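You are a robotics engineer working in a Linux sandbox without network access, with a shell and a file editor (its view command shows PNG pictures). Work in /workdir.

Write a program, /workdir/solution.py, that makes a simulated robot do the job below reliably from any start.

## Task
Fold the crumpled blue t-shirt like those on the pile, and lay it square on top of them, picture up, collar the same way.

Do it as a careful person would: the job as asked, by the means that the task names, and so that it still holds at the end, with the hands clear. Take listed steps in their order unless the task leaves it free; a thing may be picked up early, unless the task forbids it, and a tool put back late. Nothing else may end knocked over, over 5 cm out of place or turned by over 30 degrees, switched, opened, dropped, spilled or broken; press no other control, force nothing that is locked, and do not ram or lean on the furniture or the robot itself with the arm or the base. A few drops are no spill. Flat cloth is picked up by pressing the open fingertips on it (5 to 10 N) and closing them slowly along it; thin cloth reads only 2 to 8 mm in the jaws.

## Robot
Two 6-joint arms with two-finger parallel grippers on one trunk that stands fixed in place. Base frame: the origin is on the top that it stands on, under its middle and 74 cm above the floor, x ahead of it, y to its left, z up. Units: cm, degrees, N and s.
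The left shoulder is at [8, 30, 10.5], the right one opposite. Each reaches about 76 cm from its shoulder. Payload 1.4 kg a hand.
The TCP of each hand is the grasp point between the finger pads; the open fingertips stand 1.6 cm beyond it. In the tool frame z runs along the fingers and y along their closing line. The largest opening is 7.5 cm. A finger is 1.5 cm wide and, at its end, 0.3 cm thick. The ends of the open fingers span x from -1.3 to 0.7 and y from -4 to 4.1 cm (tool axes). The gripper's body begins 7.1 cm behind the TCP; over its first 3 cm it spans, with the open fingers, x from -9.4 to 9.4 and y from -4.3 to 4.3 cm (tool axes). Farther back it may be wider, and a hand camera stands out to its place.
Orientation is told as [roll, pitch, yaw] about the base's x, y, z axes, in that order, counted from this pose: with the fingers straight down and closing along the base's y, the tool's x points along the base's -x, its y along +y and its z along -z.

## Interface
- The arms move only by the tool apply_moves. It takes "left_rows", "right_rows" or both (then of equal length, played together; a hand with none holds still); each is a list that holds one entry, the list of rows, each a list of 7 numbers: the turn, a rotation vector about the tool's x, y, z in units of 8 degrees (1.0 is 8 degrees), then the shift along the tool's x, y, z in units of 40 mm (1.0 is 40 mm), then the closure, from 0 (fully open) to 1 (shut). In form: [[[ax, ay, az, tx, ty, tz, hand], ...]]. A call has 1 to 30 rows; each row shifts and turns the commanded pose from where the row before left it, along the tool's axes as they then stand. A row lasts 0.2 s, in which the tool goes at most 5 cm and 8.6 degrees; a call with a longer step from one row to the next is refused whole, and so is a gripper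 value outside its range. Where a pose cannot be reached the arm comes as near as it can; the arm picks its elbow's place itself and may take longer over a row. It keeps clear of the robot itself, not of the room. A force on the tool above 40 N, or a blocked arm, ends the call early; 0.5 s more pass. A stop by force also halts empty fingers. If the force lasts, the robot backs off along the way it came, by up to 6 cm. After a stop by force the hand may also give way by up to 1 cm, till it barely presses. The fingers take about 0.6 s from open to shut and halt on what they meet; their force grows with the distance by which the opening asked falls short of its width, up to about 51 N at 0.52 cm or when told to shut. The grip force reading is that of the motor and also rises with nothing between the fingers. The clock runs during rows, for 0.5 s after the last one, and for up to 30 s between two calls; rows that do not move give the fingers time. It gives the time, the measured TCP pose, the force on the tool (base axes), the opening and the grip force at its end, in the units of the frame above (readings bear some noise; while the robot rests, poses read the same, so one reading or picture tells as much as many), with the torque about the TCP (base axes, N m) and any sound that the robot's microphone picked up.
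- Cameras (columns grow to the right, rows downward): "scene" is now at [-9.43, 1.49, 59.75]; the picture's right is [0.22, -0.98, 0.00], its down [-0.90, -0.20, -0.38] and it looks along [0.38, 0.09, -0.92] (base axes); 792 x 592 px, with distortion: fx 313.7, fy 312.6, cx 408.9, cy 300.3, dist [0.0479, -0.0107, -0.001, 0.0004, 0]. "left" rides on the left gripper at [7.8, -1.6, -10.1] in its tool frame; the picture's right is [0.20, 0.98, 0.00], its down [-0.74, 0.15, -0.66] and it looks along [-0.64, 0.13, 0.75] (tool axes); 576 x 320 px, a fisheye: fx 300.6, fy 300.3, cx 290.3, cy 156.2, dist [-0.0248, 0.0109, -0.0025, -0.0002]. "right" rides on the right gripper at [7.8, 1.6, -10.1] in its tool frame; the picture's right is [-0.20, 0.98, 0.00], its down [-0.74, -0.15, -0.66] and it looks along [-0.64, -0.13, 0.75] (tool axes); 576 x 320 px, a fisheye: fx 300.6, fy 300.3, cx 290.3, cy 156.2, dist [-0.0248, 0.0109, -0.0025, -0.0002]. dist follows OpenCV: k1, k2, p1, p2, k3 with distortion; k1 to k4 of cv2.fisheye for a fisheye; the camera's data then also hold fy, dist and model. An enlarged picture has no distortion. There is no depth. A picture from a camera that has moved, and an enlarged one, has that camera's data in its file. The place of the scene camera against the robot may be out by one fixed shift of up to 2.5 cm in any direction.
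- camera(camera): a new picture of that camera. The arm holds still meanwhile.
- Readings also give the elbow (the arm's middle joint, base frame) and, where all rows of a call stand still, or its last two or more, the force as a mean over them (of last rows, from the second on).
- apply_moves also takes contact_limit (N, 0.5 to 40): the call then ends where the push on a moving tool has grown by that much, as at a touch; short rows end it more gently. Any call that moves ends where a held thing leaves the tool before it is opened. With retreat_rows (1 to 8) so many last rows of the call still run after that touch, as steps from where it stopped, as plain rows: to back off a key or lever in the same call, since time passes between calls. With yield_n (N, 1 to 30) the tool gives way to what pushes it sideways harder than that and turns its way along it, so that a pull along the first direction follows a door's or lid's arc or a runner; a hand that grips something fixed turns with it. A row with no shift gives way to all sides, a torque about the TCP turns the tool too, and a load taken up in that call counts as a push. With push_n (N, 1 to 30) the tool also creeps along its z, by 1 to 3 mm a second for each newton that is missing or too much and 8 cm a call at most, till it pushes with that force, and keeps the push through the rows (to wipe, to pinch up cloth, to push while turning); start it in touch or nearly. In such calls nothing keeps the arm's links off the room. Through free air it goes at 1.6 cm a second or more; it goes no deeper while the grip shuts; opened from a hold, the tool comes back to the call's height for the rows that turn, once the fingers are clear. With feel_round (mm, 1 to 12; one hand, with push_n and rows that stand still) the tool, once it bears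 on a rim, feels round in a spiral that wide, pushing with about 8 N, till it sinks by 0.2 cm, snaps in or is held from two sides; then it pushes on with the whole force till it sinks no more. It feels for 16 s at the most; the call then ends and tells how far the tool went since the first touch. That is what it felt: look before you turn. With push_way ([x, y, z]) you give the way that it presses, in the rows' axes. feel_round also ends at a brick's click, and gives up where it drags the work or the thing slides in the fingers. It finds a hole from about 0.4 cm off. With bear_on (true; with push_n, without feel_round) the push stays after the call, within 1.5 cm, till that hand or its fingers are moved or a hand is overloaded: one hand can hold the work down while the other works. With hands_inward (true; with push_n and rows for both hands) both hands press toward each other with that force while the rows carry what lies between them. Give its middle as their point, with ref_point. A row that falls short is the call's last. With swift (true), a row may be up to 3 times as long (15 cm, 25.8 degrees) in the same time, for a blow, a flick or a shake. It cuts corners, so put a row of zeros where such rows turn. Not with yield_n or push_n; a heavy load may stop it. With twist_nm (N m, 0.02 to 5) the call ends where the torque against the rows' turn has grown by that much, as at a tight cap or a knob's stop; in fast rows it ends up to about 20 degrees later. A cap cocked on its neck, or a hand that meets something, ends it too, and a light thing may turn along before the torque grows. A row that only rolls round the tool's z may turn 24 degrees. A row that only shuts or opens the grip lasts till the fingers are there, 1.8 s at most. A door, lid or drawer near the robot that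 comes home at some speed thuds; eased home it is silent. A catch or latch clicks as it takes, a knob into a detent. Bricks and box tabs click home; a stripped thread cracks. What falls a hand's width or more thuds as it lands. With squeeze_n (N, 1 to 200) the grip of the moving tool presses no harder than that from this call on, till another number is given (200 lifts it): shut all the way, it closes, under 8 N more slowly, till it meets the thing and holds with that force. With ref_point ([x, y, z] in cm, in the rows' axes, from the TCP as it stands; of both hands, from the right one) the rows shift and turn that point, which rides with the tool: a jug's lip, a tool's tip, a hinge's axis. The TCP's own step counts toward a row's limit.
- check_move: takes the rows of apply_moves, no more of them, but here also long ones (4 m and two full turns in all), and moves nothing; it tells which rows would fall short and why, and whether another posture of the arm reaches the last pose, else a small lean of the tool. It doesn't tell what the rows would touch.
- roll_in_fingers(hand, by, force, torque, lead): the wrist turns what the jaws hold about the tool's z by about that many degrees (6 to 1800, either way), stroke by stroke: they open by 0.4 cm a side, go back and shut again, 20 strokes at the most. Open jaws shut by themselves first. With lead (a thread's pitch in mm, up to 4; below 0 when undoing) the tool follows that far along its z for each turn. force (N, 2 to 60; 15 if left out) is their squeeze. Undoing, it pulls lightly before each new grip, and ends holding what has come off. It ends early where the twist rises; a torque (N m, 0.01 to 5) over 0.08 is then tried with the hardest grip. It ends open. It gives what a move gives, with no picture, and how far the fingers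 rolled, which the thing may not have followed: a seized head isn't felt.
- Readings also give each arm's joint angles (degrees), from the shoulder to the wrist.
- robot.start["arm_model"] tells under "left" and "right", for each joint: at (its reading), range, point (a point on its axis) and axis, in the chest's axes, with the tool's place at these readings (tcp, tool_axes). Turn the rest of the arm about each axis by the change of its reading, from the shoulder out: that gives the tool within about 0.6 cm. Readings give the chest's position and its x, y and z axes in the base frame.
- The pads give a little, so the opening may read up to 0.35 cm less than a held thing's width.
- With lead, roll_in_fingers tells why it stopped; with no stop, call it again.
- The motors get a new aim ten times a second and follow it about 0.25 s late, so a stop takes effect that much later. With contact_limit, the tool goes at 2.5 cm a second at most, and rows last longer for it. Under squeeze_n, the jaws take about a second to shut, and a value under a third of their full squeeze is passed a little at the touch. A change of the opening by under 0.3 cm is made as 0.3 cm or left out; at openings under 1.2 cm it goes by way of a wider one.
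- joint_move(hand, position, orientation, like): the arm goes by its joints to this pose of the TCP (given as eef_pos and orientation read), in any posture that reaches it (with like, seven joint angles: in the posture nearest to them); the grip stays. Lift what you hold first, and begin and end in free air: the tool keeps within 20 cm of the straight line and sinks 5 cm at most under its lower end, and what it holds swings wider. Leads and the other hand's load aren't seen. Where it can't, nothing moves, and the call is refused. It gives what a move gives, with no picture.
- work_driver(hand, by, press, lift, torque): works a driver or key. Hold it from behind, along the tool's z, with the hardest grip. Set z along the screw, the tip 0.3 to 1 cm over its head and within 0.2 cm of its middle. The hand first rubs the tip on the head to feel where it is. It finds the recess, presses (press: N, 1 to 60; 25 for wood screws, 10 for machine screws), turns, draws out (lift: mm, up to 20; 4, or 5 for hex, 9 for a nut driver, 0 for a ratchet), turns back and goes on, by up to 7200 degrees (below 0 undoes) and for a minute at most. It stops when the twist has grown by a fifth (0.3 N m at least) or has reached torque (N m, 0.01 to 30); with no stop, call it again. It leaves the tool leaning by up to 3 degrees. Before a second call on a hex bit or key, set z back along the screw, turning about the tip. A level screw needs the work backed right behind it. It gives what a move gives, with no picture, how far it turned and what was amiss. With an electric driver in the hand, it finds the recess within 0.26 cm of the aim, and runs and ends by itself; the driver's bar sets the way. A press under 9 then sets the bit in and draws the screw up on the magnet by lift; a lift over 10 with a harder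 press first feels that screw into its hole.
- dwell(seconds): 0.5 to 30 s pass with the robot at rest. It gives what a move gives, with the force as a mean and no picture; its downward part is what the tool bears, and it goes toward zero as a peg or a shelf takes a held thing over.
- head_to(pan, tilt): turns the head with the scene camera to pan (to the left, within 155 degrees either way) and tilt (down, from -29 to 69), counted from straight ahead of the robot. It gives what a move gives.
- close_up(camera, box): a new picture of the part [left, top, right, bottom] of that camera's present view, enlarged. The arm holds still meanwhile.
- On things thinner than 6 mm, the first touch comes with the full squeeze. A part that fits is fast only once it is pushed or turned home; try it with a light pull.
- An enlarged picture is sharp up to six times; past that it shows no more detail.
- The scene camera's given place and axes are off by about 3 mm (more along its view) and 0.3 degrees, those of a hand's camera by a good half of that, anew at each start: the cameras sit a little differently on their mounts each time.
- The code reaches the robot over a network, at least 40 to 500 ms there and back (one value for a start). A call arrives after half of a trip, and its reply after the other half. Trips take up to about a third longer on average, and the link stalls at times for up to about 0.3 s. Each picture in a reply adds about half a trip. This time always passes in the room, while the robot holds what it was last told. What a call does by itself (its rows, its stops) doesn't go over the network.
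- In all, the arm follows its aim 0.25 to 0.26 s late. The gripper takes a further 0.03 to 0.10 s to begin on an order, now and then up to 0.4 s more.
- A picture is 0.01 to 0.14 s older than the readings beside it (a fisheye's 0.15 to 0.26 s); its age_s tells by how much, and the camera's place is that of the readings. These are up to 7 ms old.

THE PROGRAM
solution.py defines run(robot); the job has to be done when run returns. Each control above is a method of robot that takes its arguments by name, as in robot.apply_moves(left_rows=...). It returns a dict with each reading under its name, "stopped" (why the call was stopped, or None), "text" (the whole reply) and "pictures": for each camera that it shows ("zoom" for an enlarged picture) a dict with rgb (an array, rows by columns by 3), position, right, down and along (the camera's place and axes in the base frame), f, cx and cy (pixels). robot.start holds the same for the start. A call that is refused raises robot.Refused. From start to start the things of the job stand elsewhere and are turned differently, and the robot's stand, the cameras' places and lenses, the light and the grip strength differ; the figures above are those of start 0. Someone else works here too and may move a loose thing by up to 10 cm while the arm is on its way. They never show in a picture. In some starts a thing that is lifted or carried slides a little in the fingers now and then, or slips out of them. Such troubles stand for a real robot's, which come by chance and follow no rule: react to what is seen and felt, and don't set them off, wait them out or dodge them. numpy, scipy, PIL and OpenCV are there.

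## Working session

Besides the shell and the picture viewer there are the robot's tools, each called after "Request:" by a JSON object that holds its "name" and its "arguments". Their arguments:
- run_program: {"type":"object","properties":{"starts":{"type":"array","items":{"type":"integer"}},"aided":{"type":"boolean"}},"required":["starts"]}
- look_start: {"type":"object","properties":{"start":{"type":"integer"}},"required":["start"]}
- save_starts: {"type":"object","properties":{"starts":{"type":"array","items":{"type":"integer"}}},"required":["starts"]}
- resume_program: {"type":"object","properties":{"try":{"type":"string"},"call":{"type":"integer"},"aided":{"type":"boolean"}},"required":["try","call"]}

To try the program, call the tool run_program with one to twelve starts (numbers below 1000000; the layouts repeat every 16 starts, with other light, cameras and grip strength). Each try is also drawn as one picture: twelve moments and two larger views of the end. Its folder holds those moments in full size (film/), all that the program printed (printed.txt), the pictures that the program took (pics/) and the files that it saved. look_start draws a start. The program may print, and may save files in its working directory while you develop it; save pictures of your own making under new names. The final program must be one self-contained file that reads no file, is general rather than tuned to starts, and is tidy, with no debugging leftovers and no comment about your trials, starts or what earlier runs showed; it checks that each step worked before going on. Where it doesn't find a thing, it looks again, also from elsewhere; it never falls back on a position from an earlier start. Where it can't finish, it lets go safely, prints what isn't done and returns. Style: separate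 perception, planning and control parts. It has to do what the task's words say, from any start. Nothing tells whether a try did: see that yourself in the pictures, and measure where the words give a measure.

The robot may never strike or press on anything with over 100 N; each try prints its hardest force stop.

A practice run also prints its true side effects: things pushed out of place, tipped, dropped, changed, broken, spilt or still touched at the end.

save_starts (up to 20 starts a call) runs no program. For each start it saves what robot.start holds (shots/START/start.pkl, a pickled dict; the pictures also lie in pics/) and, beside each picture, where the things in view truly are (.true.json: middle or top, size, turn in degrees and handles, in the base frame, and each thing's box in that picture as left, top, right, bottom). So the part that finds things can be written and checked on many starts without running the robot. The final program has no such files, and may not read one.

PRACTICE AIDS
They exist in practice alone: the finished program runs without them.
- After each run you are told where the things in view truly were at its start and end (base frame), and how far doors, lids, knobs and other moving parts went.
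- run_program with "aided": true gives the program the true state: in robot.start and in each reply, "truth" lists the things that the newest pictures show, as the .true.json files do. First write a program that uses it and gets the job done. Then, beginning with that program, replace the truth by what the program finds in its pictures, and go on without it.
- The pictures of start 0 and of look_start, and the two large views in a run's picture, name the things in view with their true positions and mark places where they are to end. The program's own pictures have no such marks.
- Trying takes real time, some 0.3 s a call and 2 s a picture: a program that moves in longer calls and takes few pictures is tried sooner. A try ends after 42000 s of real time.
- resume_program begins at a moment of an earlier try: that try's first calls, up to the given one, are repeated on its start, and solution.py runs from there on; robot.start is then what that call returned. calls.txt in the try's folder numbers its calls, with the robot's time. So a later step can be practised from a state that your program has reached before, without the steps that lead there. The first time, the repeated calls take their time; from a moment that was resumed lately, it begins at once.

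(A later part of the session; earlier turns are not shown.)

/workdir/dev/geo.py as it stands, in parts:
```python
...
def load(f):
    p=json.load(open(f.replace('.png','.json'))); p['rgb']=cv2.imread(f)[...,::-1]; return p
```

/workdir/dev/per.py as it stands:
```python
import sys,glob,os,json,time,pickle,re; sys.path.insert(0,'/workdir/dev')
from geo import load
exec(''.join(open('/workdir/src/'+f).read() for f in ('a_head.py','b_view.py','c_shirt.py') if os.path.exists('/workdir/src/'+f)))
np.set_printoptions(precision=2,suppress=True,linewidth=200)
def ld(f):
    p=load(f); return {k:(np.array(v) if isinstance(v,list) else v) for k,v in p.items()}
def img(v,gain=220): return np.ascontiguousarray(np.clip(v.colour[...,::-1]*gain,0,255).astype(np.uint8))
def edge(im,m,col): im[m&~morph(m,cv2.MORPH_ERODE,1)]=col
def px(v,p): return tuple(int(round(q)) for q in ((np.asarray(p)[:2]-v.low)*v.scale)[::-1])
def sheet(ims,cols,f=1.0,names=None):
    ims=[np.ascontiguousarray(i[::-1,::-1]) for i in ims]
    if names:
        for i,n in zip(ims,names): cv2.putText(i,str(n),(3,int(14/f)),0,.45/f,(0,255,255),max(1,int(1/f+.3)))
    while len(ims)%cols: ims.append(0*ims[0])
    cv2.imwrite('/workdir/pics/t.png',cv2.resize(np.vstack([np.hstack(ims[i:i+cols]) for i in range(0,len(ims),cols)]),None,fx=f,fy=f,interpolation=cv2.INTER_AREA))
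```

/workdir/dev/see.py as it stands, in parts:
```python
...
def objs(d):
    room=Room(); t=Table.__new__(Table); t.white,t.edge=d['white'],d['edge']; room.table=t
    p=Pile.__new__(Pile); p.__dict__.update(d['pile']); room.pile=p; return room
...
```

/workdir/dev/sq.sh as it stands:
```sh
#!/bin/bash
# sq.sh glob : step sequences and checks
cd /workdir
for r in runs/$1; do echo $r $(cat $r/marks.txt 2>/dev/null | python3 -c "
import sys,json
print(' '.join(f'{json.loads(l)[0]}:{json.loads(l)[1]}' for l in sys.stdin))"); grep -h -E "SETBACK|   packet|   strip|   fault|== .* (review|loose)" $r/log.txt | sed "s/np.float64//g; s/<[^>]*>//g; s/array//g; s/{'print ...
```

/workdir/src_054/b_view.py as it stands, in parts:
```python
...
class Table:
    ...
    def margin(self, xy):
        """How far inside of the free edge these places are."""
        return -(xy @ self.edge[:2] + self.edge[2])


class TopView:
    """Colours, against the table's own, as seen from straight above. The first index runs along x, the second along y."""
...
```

View /workdir/runs/054_start104/pics/009_zoom.png

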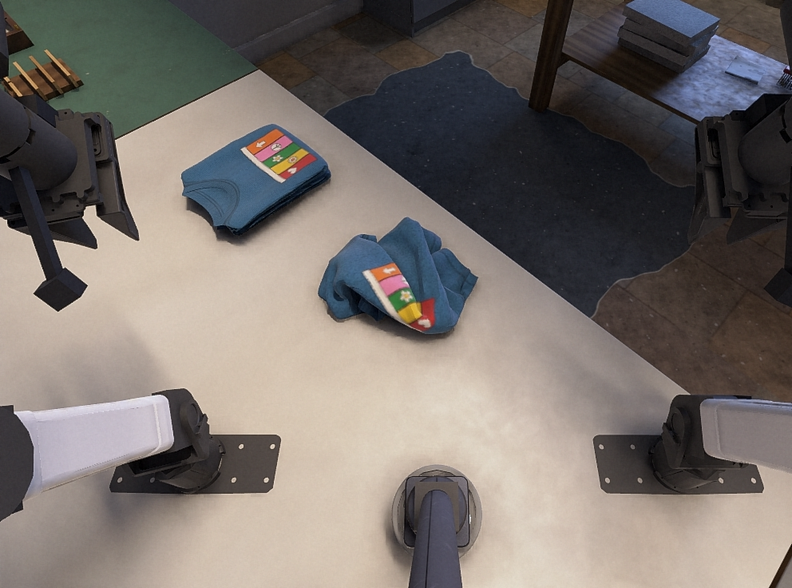

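```bash
cd /workdir; cat > /tmp/t5.py <<'E'
import sys
sys.argv=['x']
src=open('/workdir/dev/see.py').read().split("if __name__")[0]
exec(src)
import glob
for f in sorted(glob.glob('/workdir/runs/0[345]*/look01.pkl')):
    n=int(f.split('start')[1].split('/')[0])
    d=pickle.load(open(f,'rb'))
    try: room=objs(d); pic,low,high=d['pics'][0]
    except Exception as e: continue
    v=TopView(pic,room.table,(0,-42),(88,52),3,0.0)
    m=room.table.margin(v.xy)
    on=v.blue&(m>1); off=v.blue&(m<-3)
    if off.sum()>9*20:
        c=v.colour[on]; o=v.colour[off]
        print(f.split('/')[3],n%16,'off area',off.sum()//9,'cloth',np.median(c,0),np.percentile(c[:,2],[5,25]), (np.median(c[:,1]/c[:,2])).round(2),'off',np.median(o,0),np.percentile(o[:,2],95).round(2),(np.median(o[:,1]/o[:,2])).round(2))
E
python3 /tmp/t5.py
```

```text
032_start4 4 off area 545 cloth [0.31 0.54 0.79] [0.55 0.73] 0.68 off [0.29 0.5  0.73] 0.92 0.68
033_start4 4 off area 545 cloth [0.31 0.54 0.79] [0.55 0.73] 0.68 off [0.29 0.5  0.73] 0.92 0.68
054_start104 8 off area 703 cloth [0.35 0.54 0.74] [0.25 0.64] 0.72 off [0.19 0.24 0.34] 0.38 0.72
```

```bash
cd /workdir; bash dev/sq.sh '054_*' 2>&1 | cut -c1-420; python3 dev/see.py 7 3.2 054_start105
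```

```text
runs/054_start100 1:loose 2:tail 3:held 4:apex 5:heldhem 6:hem 7:tuck 8:tuck 9:strip 10:packet 11:review
== 1 loose t 5.6
   strip [ -7.9   8.7 -26.6  16.6   1.6]
   packet [-9. -5.] [10.5 17.3] 1.83 22.70 87.73
== 11 review {} t 314.3
   fault None over': (0.88), 'turn': (1.86), 'offset': ([-0.4, -0.3])} size': ([11.8,  7.8])}
runs/054_start104
SETBACK no edge of the shirt is in reach of the right hand
SETBACK no edge of the shirt is in reach of the right hand
SETBACK no edge of the shirt is in reach of the right hand
SETBACK no edge of the shirt is in reach of the right hand
SETBACK no edge of the shirt is in reach of the right hand
SETBACK no edge of the shirt is in reach of the right hand
SETBACK no edge of the shirt is in reach of the right hand
SETBACK no edge of the shirt is in reach of the right hand
runs/054_start105 1:loose 2:tail 3:held 4:apex 5:heldhem 6:hem 7:tuck 8:tuck 9:loose 10:tail 11:held 12:apex 13:held 14:apex 15:held 16:apex 17:heldhem 18:hem 19:loose 20:tail 21:held 22:apex 23:held 24:apex 25:held 26:tail 27:held 28:apex 29:held 30:apex 31:held 32:tail 33:held 34:apex 35:held 35:end
== 1 loose t 4.9
   strip [ -7.5   9.4 -26.1  16.3   2.3]
== 9 loose t 198.2
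== 19 loose t 385.5
runs/054_start112 1:loose 2:tail 3:held 4:apex 5:heldhem 6:hem 7:tuck 8:tuck 9:strip 10:packet 11:packet 12:loose 13:tail 14:tail 15:held 16:tail 17:held 18:tail 19:held 20:tail 21:held 22:tail 23:held 24:tail 25:held 26:apex 27:held 28:apex 29:held 30:apex 31:held 32:apex 33:held 34:tail 34:end
== 1 loose t 5.4
   strip [ -8.6   8.9 -26.6  16.9   0.9]
   packet [-9.3 -5.2] [11.1 18.1] 1.40 22.98 92.30
SETBACK the fingers missed some layers of the packet
   packet [-9.  -5.2] [10.8 18.1] 0.96 21.16 88.88
SETBACK the fingers missed some layers of the packet
== 12 loose t 271.1
runs/054_start45 1:loose 2:loose 3:tail 4:held 5:apex 6:heldhem 7:hem 8:tuck 9:tuck 10:strip 11:packet 12:review 12:off 13:tail 14:tail 15:held 16:apex 17:again 18:held 19:apex 20:heldhem 21:apex 22:held 23:tail 24:held 25:apex 26:heldhem 27:hem 28:tuck 28:end
== 1 loose t 96.2
SETBACK the fingers caught too many layers
== 2 loose t 115.2
SETBACK a pose was out of reach
   strip [ -8.9   7.6 -26.9  16.8   1.1]
   packet [-9.6 -5.6] [ 9.  17.6] 1.33 21.22 87.76
== 12 review {} t 400.1
   fault it is not flush with the pile's edges over': (1.41), 'turn': (4.27), 'offset': ([1.9, 0.6])} size': ([12.4,  7.7])}
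SETBACK a pose was out of reach
runs/054_start92 1:loose 2:loose 3:tail 4:held 5:apex 6:heldhem 7:hem 8:tuck 9:tuck 10:strip 11:packet 12:review 12:off 13:tail 14:held 15:apex 16:held 17:tail 18:held 19:tail 20:held 21:apex 22:held 23:apex 24:held 25:tail 26:again 27:held 28:apex 29:held 30:apex 31:held 32:apex 33:heldhem 34:hem 35:tuck 36:tuck 36:end
== 1 loose t 4.3
SETBACK the fingers caught too many layers
== 2 loose t 22.1
   strip [ -8.8   8.1 -27.   16.7   1.5]
   packet [-10.1  -5.1] [10.3 17.1] 1.27 22.31 83.75
== 12 review {} t 281.0
   fault it lies askew over': (1.01), 'turn': (13.08), 'offset': ([1. , 1.2])} size': ([12.8,  7.4])}
runs/054_start94 1:loose 2:tail 3:heldhem 4:hem 5:tuck 6:tuck 7:strip 8:packet 9:review
== 1 loose t 4.7
   strip [ -9.4   8.6 -27.1  16.7   0.9]
   packet [-10.5  -6.2] [10.2 17.4] 0.89 22.30 85.63
== 9 review {} t 236.9
   fault None over': (0.82), 'turn': (5.70), 'offset': ([-0.4,  0.3])} size': ([12.1,  7.9])}
runs/054_start95 1:loose 2:tail 3:held 4:apex 5:heldhem 6:hem 7:tuck 8:tuck 9:strip 10:packet 11:review 11:off 12:tail 13:tail 14:tail 15:held 16:apex 17:held 18:apex 19:heldhem 20:hem 21:tuck 22:tuck 23:strip 24:packet 25:review
== 1 loose t 4.2
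   strip [ -8.3   8.9 -27.   16.5   1.5]
   packet [-9.2 -4.9] [10.4 17.7] 1.59 22.54 82.45
== 11 review {} t 233.4
   fault it is not flush with the pile's edges over': (2.47), 'turn': (-0.74), 'offset': ([ 0.2, -1.3])} size': ([12.2,  7.9])}
   strip [ -8.3   8.1 -26.6  16.7   1.7]
   packet [-9.4 -5.1] [10.  17.7] 0.83 20.70 90.47
== 25 review {} t 536.4
   fault None over': (0.0), 'turn': (-4.49), 'offset': ([-0.5, -0.7])} size': ([12.2,  7.9])}
runs/054_start96 1:loose 2:tail 3:held 4:apex 5:heldhem 6:hem 7:tuck 8:tuck 9:loose 10:tail 11:again 12:held 13:apex 14:held 15:apex 16:held 17:apex 18:held 19:apex 20:held 21:tail 22:heldhem 23:apex 24:held 25:apex 26:held 27:apex 28:held 29:apex 30:held 31:tail 32:held 33:apex 34:held 35:tail 36:held 37:apex 38:held 38:end
== 1 loose t 5.1
   strip [ -9.    7.3 -25.6  16.7   2.5]
== 9 loose t 194.2
runs/054_start97 1:loose 2:tail 3:held 4:apex 5:heldhem 6:hem 7:tuck 8:tuck 9:strip 10:packet 11:review
== 1 loose t 4.6
   strip [ -7.4   8.4 -26.3  16.7   1.2]
   packet [-8.8 -5.1] [10.2 17.4] 1.74 21.64 90.04
== 11 review {} t 268.9
   fault None over': (0.54), 'turn': (0.74), 'offset': ([-0.9, -0.3])} size': ([11.7,  7.9])}
runs/054_start98 1:loose 2:tail 3:held 4:apex 5:heldhem 6:hem 7:tuck 8:tuck 9:strip 10:packet 11:packet 12:review
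== 1 loose t 4.8
   strip [ -7.2   9.9 -26.8  16.7   0.7]
   packet [-8.6 -5.9] [10.9 17.5] 1.71 22.77 94.91
SETBACK stopped in row 11 (right hand): the force on the tool passed its limit at 40 N (the readings are from after the stop); the commanded pose is now the measured one
   packet [-8.1 -5.8] [ 9.9 16.9] 1.16 19.54 92.31
== 12 review {} t 311.5
   fault None over': (0.60), 'turn': (-0.11), 'offset': ([-0.4, -0.3])} size': ([12. ,  7.7])}
runs/054_start99 1:loose 2:tail 3:held 4:apex 5:heldhem 6:hem 7:tuck 8:tuck 9:strip 10:packet 11:review
== 1 loose t 4.3
   strip [ -7.8   9.8 -26.8  16.6   1. ]
   packet [-8.4 -4.7] [11.3 17.4] 1.15 21.71 88.54
== 11 review {} t 270.8
   fault None over': (0.64), 'turn': (-0.36), 'offset': ([-0.7, -1. ])} size': ([12.1,  7.8])}
```

View /workdir/pics/t.png

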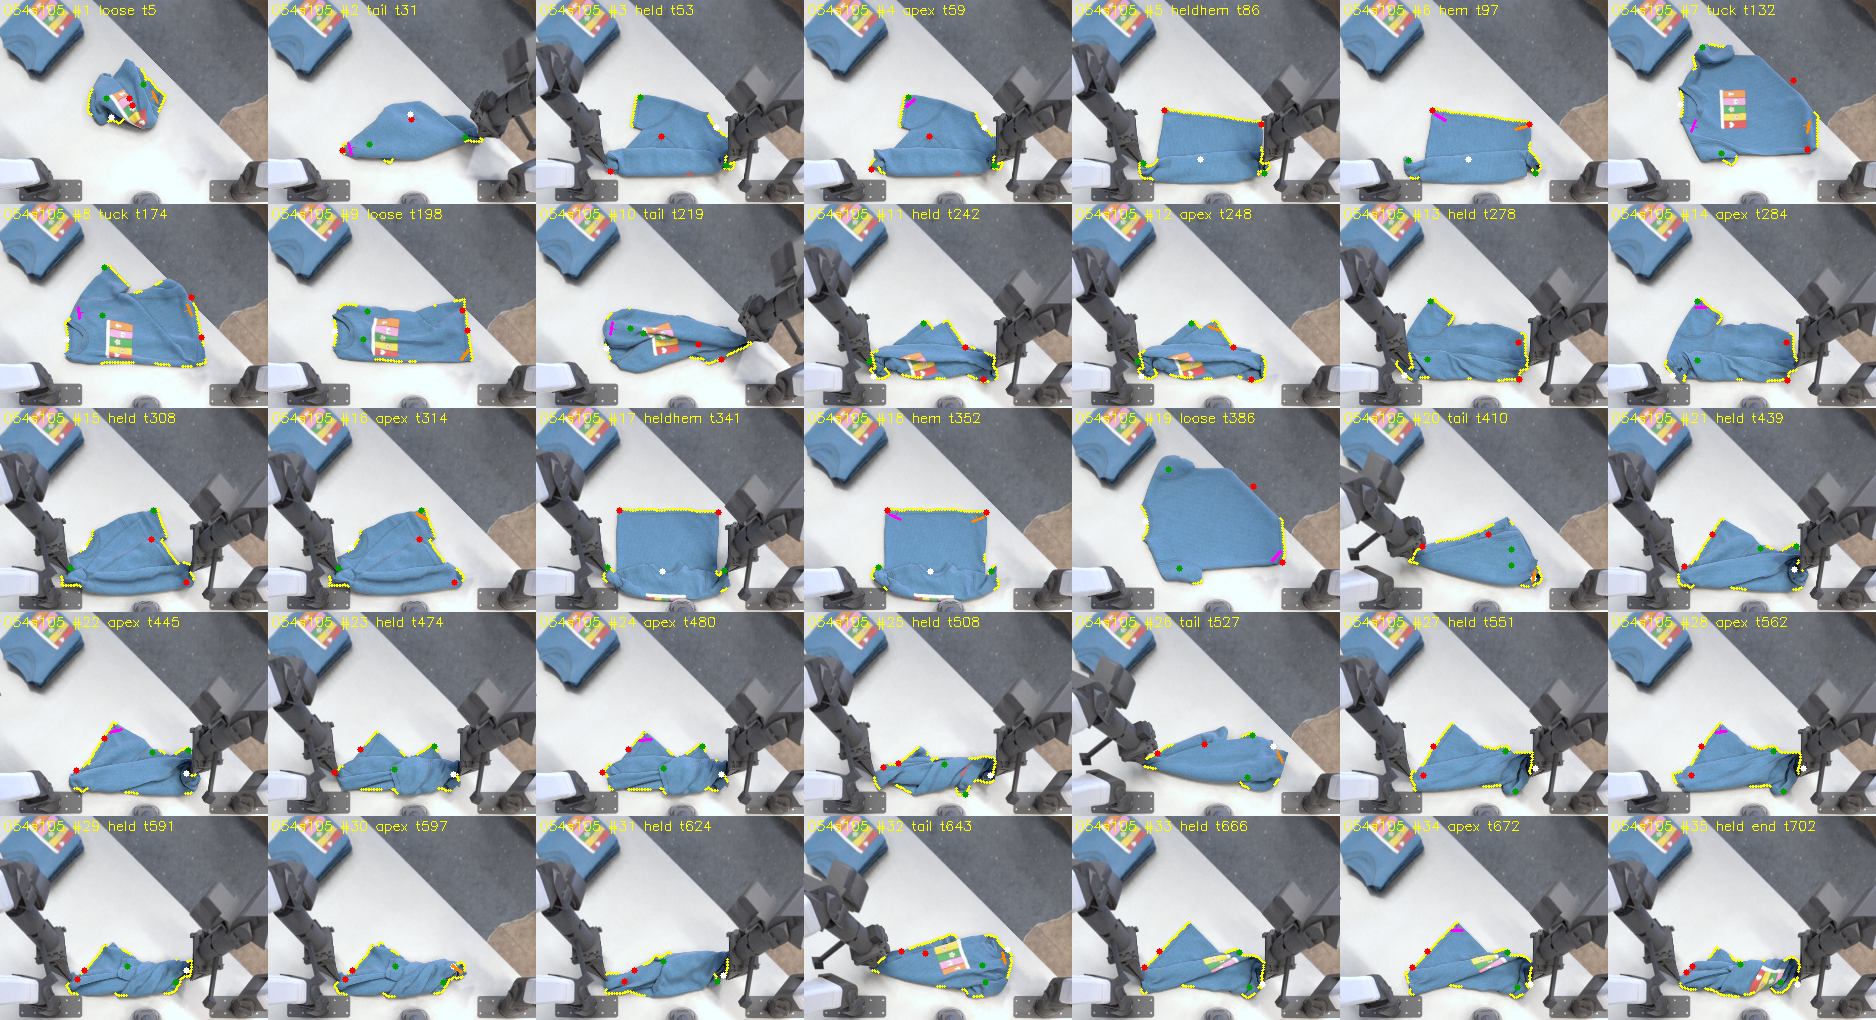

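```bash
cd /workdir; bash dev/sq.sh '053_*' 2>&1 | cut -c1-260; for r in runs/053_* runs/054_start{45,92,95,112,96,105}; do echo $r; awk '/^== .* (off|loose)/{print substr($0,1,140); f=1; next} f&&/press_and_close\]|pinch>press_and_close/{match($0,/t=[0-9.]+/); t=substr($0,RSTART,RLENGTH); n=split($0,a,"|"); split(a[2],l," w"); split(a[3],r," w"); print "    ",t, substr(l[2],1,5), substr(r[2],1,5)} /^== .* tail/{f=0}' $r/log.txt | tail -n +3 | grep -v "w4.0" | head -14; done
```

```text
runs/053_start80 1:loose 2:tail 3:held 4:apex 5:heldhem 6:hem 7:held 8:apex 9:tail 10:held 11:apex 12:tail 13:held 14:apex 15:held 16:apex 17:held 18:apex 19:held 20:apex 21:heldhem 21:end
== 1 loose t 4.2
SETBACK stopped in row 4 (right hand): the held thing left the tool; the commanded pose is now the measured one
SETBACK the fingers caught no cloth
SETBACK the fingers caught no cloth
runs/053_start81 1:loose 2:tail 3:held 4:apex 5:heldhem 6:hem 7:tuck 8:tuck 9:strip 10:packet 11:review 11:off 12:tail 13:tail 14:held 15:apex 16:heldhem 16:end
== 1 loose t 4.2
   strip [ -9.    9.2 -27.   16.8   1.9]
   packet [-10.1  -5.6] [10.2 16.8] 1.19 22.42 88.65
== 11 review {} t 254.5
   fault it lies askew over': (1.06), 'turn': (-8.59), 'offset': ([0.3, 0.4])} size': ([12.8,  7.7])}
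runs/053_start82 1:loose 2:tail 3:held 4:apex 5:heldhem 6:hem 7:tuck 8:tuck 9:strip 10:packet 11:review 11:off 12:tail 13:tail 14:tail 14:end
== 1 loose t 4.5
   strip [ -9.2   8.9 -26.7  16.7   1.1]
   packet [-10.   -5.7] [ 9.2 17.6] 1.93 22.98 92.38
== 11 review {} t 271.7
   fault it is not flush with the pile's edges over': (1.85), 'turn': (2.21), 'offset': ([ 0.4, -0.3])} size': ([11.6,  8. ])}
runs/053_start83 1:loose 2:tail 3:heldhem 4:hem 5:tuck 6:loose 7:tail 8:heldhem 9:apex 10:held 11:apex 12:held 13:tail 14:heldhem 15:apex 16:again 17:heldhem 17:end
== 1 loose t 5.6
== 6 loose t 128.6
SETBACK stopped in row 2 (left hand): the arm was blocked (arm near the other arm); the commanded pose is now the measured one
runs/053_start84 1:loose 2:tail 3:held 4:apex 5:heldhem 6:hem 7:tuck 8:tuck 9:strip 10:packet 11:review 11:off 12:tail 13:tail 14:again 15:held 16:apex 17:held 17:end
== 1 loose t 4.2
   strip [ -9.2   8.1 -26.9  16.5   1.6]
   packet [-9.6 -5.5] [ 9.8 16.8] 0.91 20.77 86.79
== 11 review {} t 230.6
   fault None over': (0.61), 'turn': (-3.04), 'offset': ([ 0.7, -0.2])} size': ([12.7,  8. ])}
runs/053_start85 1:loose 2:tail 3:held 4:apex 5:heldhem 6:hem 7:tuck 8:tuck 9:strip 10:packet 11:review 11:off 12:tail 13:tail 14:held 14:end
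== 1 loose t 4.7
   strip [ -8.4   8.6 -27.   16.7   1.3]
   packet [-9.3 -5.3] [ 9.7 17.2] 0.90 20.15 90.57
== 11 review {} t 265.7
   fault it lies askew over': (0.0), 'turn': (-7.24), 'offset': ([-0. , -0.8])} size': ([12.,  8.])}
runs/053_start86 1:loose 2:tail 3:held 4:apex 5:heldhem 6:hem 7:tuck 8:tuck 9:strip 10:packet 11:review 11:off 12:tail 13:tail 13:end
== 1 loose t 4.8
   strip [ -8.1   8.1 -27.   16.9   1.5]
   packet [-9.1 -4.4] [10.  17.7] 1.88 22.10 85.69
== 11 review {} t 289.5
   fault None over': (1.25), 'turn': (-1.61), 'offset': ([ 0.5, -0.8])} size': ([12.5,  7.9])}
runs/053_start87 1:loose 2:tail 3:heldhem 4:hem 5:tuck 6:tuck 7:strip 8:packet 9:review 9:off 10:tail 11:tail 11:end
== 1 loose t 5.8
   strip [ -8.6   8.5 -26.8  16.7   1.4]
   packet [-10.2  -3.9] [ 9.6 17.6] 1.73 22.32 89.85
== 9 review {} t 275.1
   fault it lies askew over': (0.51), 'turn': (-7.02), 'offset': ([-0.2, -1.4])} size': ([12. ,  7.3])}
runs/053_start88 1:loose 2:tail 3:held 4:apex 5:heldhem 6:hem 7:tuck 8:tuck 9:strip 10:packet 11:review 11:off 12:tail 13:tail 13:end
== 1 loose t 4.7
   strip [ -8.    8.9 -27.2  16.7   1.2]
   packet [-9.2 -5.8] [10.1 17.1] 1.07 21.16 85.54
== 11 review {} t 274.1
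   fault None over': (0.41), 'turn': (-2.09), 'offset': ([ 0.2, -0.5])} size': ([12.6,  8. ])}
runs/053_start89 1:loose 2:tail 3:held 4:apex 5:heldhem 6:hem 7:tuck 8:tuck 9:strip 10:packet 11:review 11:off 12:tail 13:held 14:apex 15:held 16:apex 16:end
== 1 loose t 4.1
   strip [ -7.4   8.9 -27.3  16.5   1.6]
   packet [-9.4 -5.1] [ 9.5 17.2] 0.98 20.48 92.34
== 11 review {} t 253.7
   fault it lies askew over': (0.0), 'turn': (-7.01), 'offset': ([-0.1, -1.1])} size': ([12.3,  7.7])}
runs/053_start90 1:loose 2:tail 3:held 4:apex 5:heldhem 6:hem 7:tuck 8:tuck 9:strip 10:packet 11:review 11:off 12:tail 13:tail 14:held 14:end
== 1 loose t 4.5
   strip [ -9.3   8.6 -27.1  16.7   1. ]
   packet [-10.2  -6.3] [ 9.6 17.1] 1.43 22.16 91.67
== 11 review {} t 271.6
   fault None over': (0.06), 'turn': (0.01), 'offset': ([0.6, 0.5])} size': ([12.3,  8. ])}
runs/053_start91 1:loose 2:tail 3:heldhem 4:apex 5:held 6:apex 7:heldhem 8:hem 9:tuck 10:loose 11:tail 12:held 13:apex 14:heldhem 15:hem 16:tuck 17:loose 18:tail 19:held 19:end
== 1 loose t 3.9
== 10 loose t 172.9
== 17 loose t 301.5
runs/053_start80
runs/053_start81
== 11 off {'left': (array([41. , 25.3]), array([-44.4,   0. ,   0. ]))} t 254.5
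     t=260.9 0.32  4.0  
runs/053_start82
== 11 off {'left': (array([37.4, 21.6]), array([-44.9,   0. ,   0. ]))} t 271.7
     t=279.0 0.3  4.0  
runs/053_start83
== 6 loose {'right': (array([ 15.4, -16.5]), array([49.1,  0. ,  0. ]))} t 128.6
     t=136.7 4.0  0.34 
runs/053_start84
== 11 off {'left': (array([40.8, 24.6]), array([-42.,   0.,   0.]))} t 230.6
     t=236.4 0.31  4.01 
runs/053_start85
== 11 off {'left': (array([41. , 25.3]), array([-44.9,   0. ,   0. ]))} t 265.7
     t=273.5 0.31  4.0  
runs/053_start86
== 11 off {'left': (array([41. , 25.1]), array([-44.,   0.,   0.]))} t 289.5
     t=297.3 0.3  4.01 
runs/053_start87
== 9 off {'left': (array([40.9, 25.1]), array([-44.3,   0. ,   0. ]))} t 275.1
     t=285.1 0.24  4.0  
runs/053_start88
== 11 off {'left': (array([47.9, 32.3]), array([44.9,  0. ,  0. ]))} t 274.1
     t=281.6 0.25  4.0  
runs/053_start89
== 11 off {'left': (array([48.1, 32.4]), array([45.,  0.,  0.]))} t 253.7
     t=260.0 0.19  4.0  
runs/053_start90
== 11 off {'left': (array([48. , 32.3]), array([45.,  0.,  0.]))} t 271.6
     t=278.7 0.36  4.0  
runs/053_start91
== 10 loose {'right': (array([ 13.9, -16.5]), array([27.,  0.,  0.]))} t 172.9
     t=178.9 3.95  0.74 
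== 17 loose {'right': (array([ 14.6, -16.5]), array([40.9,  0. ,  0. ]))} t 301.5
     t=307.7 4.05  0.67 
runs/054_start45
== 2 loose {'right': (array([ 23.1, -21.6]), array([62.6,  0. ,  0. ]))} t 115.2
     t=122.9 4.0  0.3  
== 12 off {'left': (array([48.9, 20.8]), array([-56.2,   0. ,   0. ]))} t 400.1
     t=408.4 0.75  3.97 
runs/054_start92
== 2 loose {'right': (array([28.5,  0.5]), array([105.6,   0. ,   0. ]))} t 22.1
     t=30.0 4.01  0.29 
== 12 off {'left': (array([47.8, 32.5]), array([44.9,  0. ,  0. ]))} t 281.0
     t=287.2 0.22  4.01 
runs/054_start95
== 11 off {'left': (array([40.7, 24.8]), array([-42.5,   0. ,   0. ]))} t 233.4
     t=239.6 0.28  4.0  
runs/054_start112
== 12 loose {'right': (array([ 18.2, -13.9]), array([37.2,  0. ,  0. ]))} t 271.1
     t=279.0 4.07  0.23 
runs/054_start96
== 9 loose {'right': (array([ 15.6, -18.7]), array([ 47., -20.,   0.]))} t 194.2
     t=202.7 4.1  0.27 
runs/054_start105
== 9 loose {'right': (array([ 18.4, -16.1]), array([50.6,  0. ,  0. ]))} t 198.2
     t=206.4 3.96  0.22 
== 19 loose {'left': (array([ 19.3, -18.3]), array([-133.2,   20. ,    0. ]))} t 385.5
     t=397.3 0.18  3.85 
```

```bash
cd /workdir; python3 dev/see.py 7 3.2 053_start81:12,13,14,15 053_start82:12,13,14 053_start84:12,13,15,17 053_start85:12,13,14 053_start86:12,13 053_start87:10,11 053_start88:12,13 053_start89:12,13,15 053_start90:12,13,14 054_start95:12,13,14,15,17 054_start45:13,14,15,18
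```

```text
(no output)
```

View /workdir/pics/t.png

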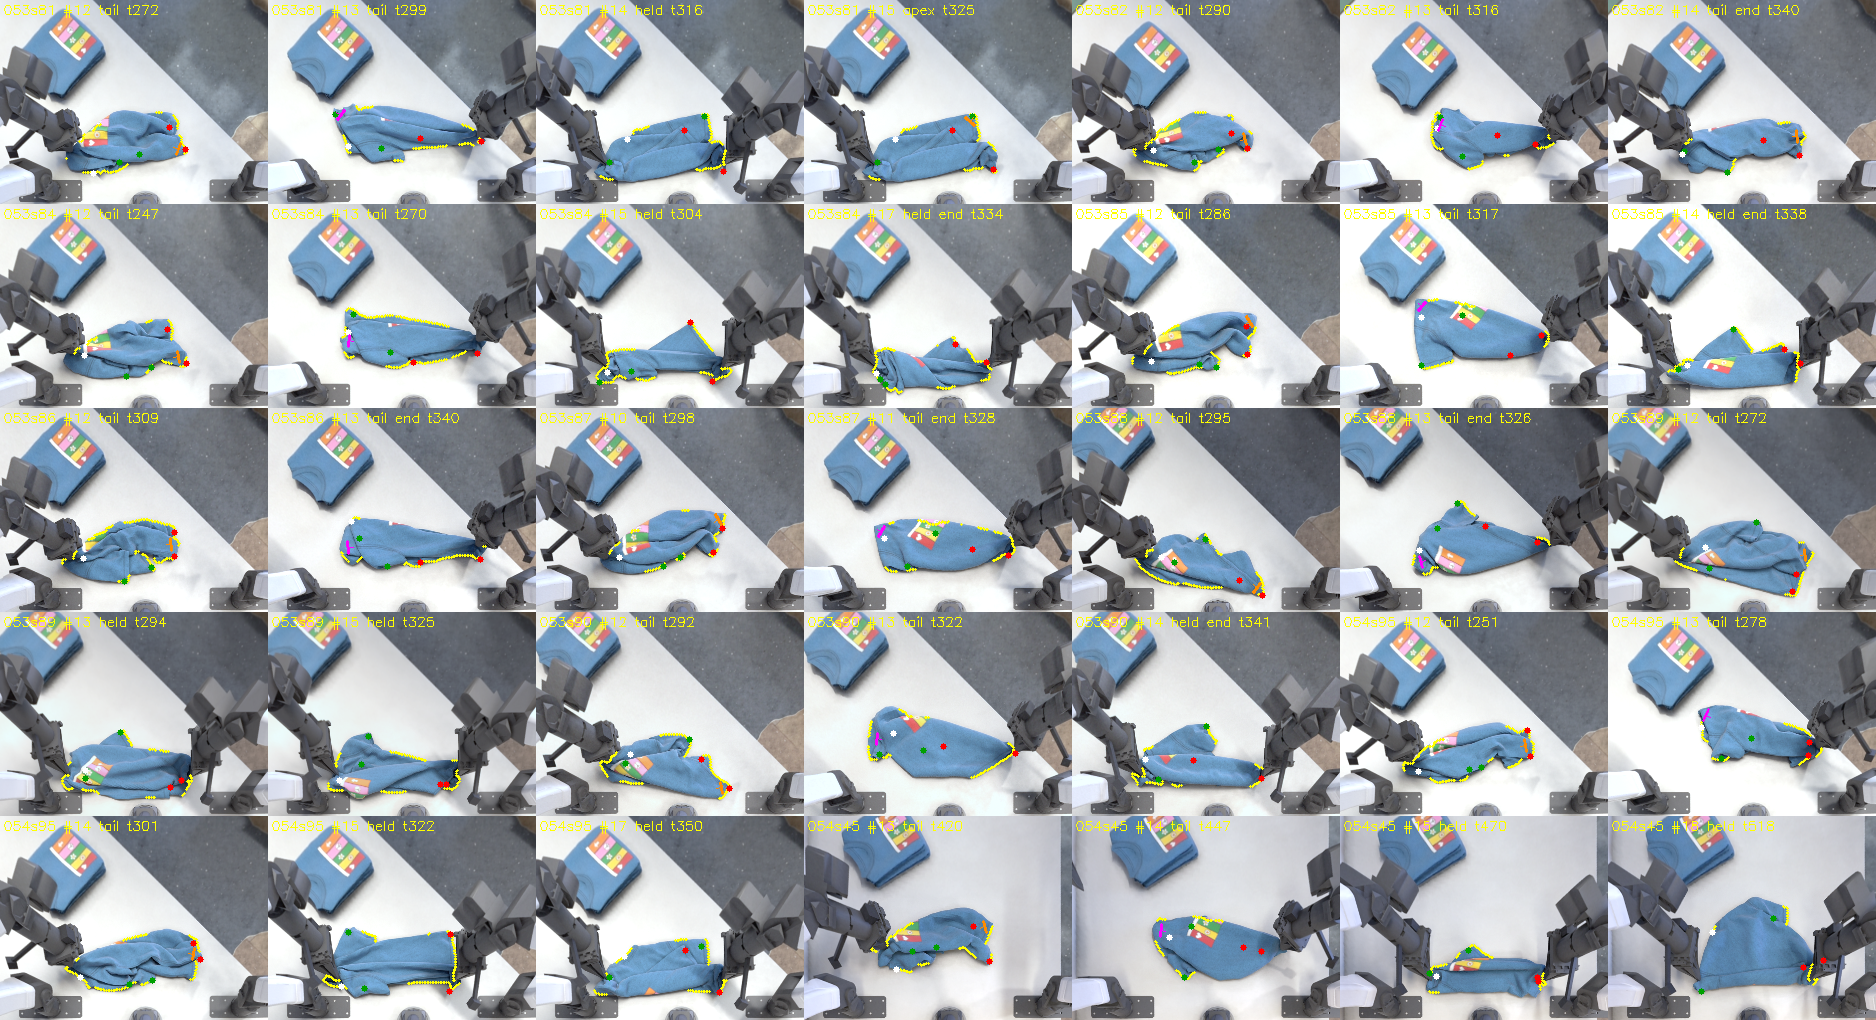

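```bash
cd /workdir; python3 dev/see.py 5 4.5 053_start83:5,6 053_start91:9,10,16,17 054_start96:7,8,9 054_start92:8,9,10,11,35,36 054_start112:7,8,9,10,11; grep -n -A14 "== 9 tuck" runs/053_start91/log.txt | grep -v "^.*H\[\[" | cut -c1-200;  grep -n -A14 "== 5 tuck" runs/053_start83/log.txt | grep -v "^.*H\[\[" | cut -c1-200
```

```text
103:== 9 tuck {'right': (array([ 25.7, -16.6]), array([79.9,  0. ,  0. ])), 'left': (array([25.8, 19.6]), array([-107.1,    0. ,    0. ]))} t 146.8
104-[press_and_close>move] t=152.2 w=1863 | l [25.9 19.3  2.9] e[ 0.1 -0.2  0.4] a[-107    0    0] F0.3 w4.58 | r [ 25.8 -16.5   2.8] e[0.1 0.1 0.2] a[80  0  0] F1.3 w4.65  PILE [([46.2, 25.2, 3.1], 4
106-[pinch>press_and_close] t=155.0 w=1902 | l [26.2 19.6  0.1] e[ 0.4 -0.1  0.9] a[-107    0    0] F9.1 w0.34 | r [ 25.7 -16.6   0.2] e[0.  0.1 1. ] a[80  0  0] F8.1 w0.32  PILE [([46.2, 25.2, 3.1], 
108-[tuck>move] t=159.9 w=1979 | l [46.1 19.2 32.8] e[-0.3 -0.2 -0.2] a[-112   -4   36] F-2.4 w0.34 | r [ 44.1 -16.6  32.4] e[-0.4  0.1 -0.6] a[ 79   8 -40] F-3.1 w0.32  PILE [([46.2, 25.2, 3.1], 46.0
110-[tuck>move] t=166.1 w=2064 | l [16.8 20.7  1.4] e[ 0.3 -0.7  0.2] a[-108   -6    8] F-0.2 w0.34 | r [ 15.  -15.1   1.5] e[0.5 0.4 0.3] a[ 75  -5 -20] F1.3 w0.3  PILE [([46.2, 25.2, 3.1], 46.0), ([
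112-[release>move] t=167.9 w=2089 | l [14.9 21.6  1.5] e[-0.1  0.  -0.1] a[-114  -15    4] F-0.9 w3.36 | r [ 13.3 -15.5   1.5] e[ 0.3 -0.1 -0.1] a[ 75  -5 -20] F-0.5 w3.55  PILE [([46.2, 25.2, 3.1], 4
114-[park>move] t=172.9 w=2109 | l [24.6 34.4 20.1] e[-0.4 -0.3 -0.4] a[14 21  0] F-0.8 w3.95 | r [ 25.1 -30.   20.2] e[-0.4  0.  -0.3] a[ 0 20  0] F-1.6 w3.86  PILE [([46.2, 25.2, 3.1], 46.0), ([46.9
116-== 10 loose {'right': (array([ 13.9, -16.5]), array([27.,  0.,  0.]))} t 172.9
117-[press_and_close>move] t=176.2 w=2115 | l [24.6 34.4 20.1] e[-0.4 -0.3 -0.4] a[14 21  0] F-1.0 w3.95 | r [ 14.1 -16.6   2.9] e[ 0.2 -0.1  0.3] a[27  0  0] F1.2 w3.55  PILE [([46.2, 25.2, 3.1], 46.
52:== 5 tuck {'right': (array([ 25.5, -17.1]), array([77.1,  0. ,  0. ])), 'left': (array([27.3, 19.2]), array([-109.9,    0. ,    0. ]))} t 98.9
53-[press_and_close>move] t=105.6 w=942 | l [27.3 19.   2.9] e[ 0.1 -0.2  0.4] a[-110    0    0] F0.6 w4.43 | r [ 25.7 -16.9   2.8] e[0.2 0.2 0.3] a[77  0  0] F0.7 w4.66  PILE [([46.2, 25.2, 3.1], 46.
55-[pinch>press_and_close] t=108.9 w=976 | l [27.6 19.2  0.2] e[ 0.3 -0.1  0.9] a[-110    0    0] F7.9 w0.41 | r [ 25.4 -17.    0.2] e[0.  0.2 0.9] a[77  0  0] F9.5 w0.32  PILE [([46.2, 25.2, 3.1], 46
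57-[tuck>move] t=114.2 w=1052 | l [46.  19.1 32.7] e[-0.4 -0.4 -0.3] a[-113   -5   36] F-0.6 w0.4 | r [ 44.5 -16.4  32.6] e[-0.   0.3 -0.4] a[ 82  10 -39] F0.8 w0.32  PILE [([46.2, 25.2, 3.1], 46.0), 
59-[tuck>move] t=120.8 w=1143 | l [16.7 20.9  1.3] e[ 0.3 -0.6  0.1] a[-107   -6    8] F0.7 w0.4 | r [ 15.  -15.    1.4] e[0.5 0.5 0.2] a[ 75  -5 -20] F1.2 w0.31  PILE [([46.2, 25.2, 3.1], 46.0), ([46
61-[release>move] t=123.1 w=1178 | l [15.  21.6  1.3] e[-0.   0.1 -0.3] a[-114  -15    4] F-0.7 w3.44 | r [ 13.4 -15.5   1.4] e[ 0.3 -0.  -0.2] a[ 75  -5 -20] F-0.4 w3.35  PILE [([46.2, 25.2, 3.1], 46
63-[park>move] t=128.6 w=1204 | l [24.5 34.4 20.2] e[-0.4 -0.3 -0.3] a[14 20  0] F-0.9 w4.0 | r [ 25.1 -30.1  20.2] e[-0.4 -0.  -0.3] a[ 0 20  0] F-0.7 w4.03  PILE [([46.2, 25.2, 3.1], 46.0), ([46.9, 
65-== 6 loose {'right': (array([ 15.4, -16.5]), array([49.1,  0. ,  0. ]))} t 128.6
66-[press_and_close>move] t=133.4 w=1209 | l [24.6 34.4 20.3] e[-0.4 -0.3 -0.2] a[14 20  0] F-1.9 w4.0 | r [ 15.6 -16.4   2.9] e[0.2 0.1 0.2] a[49 -1  0] F1.6 w3.44  PILE [([46.2, 25.2, 3.1], 46.0), (
```

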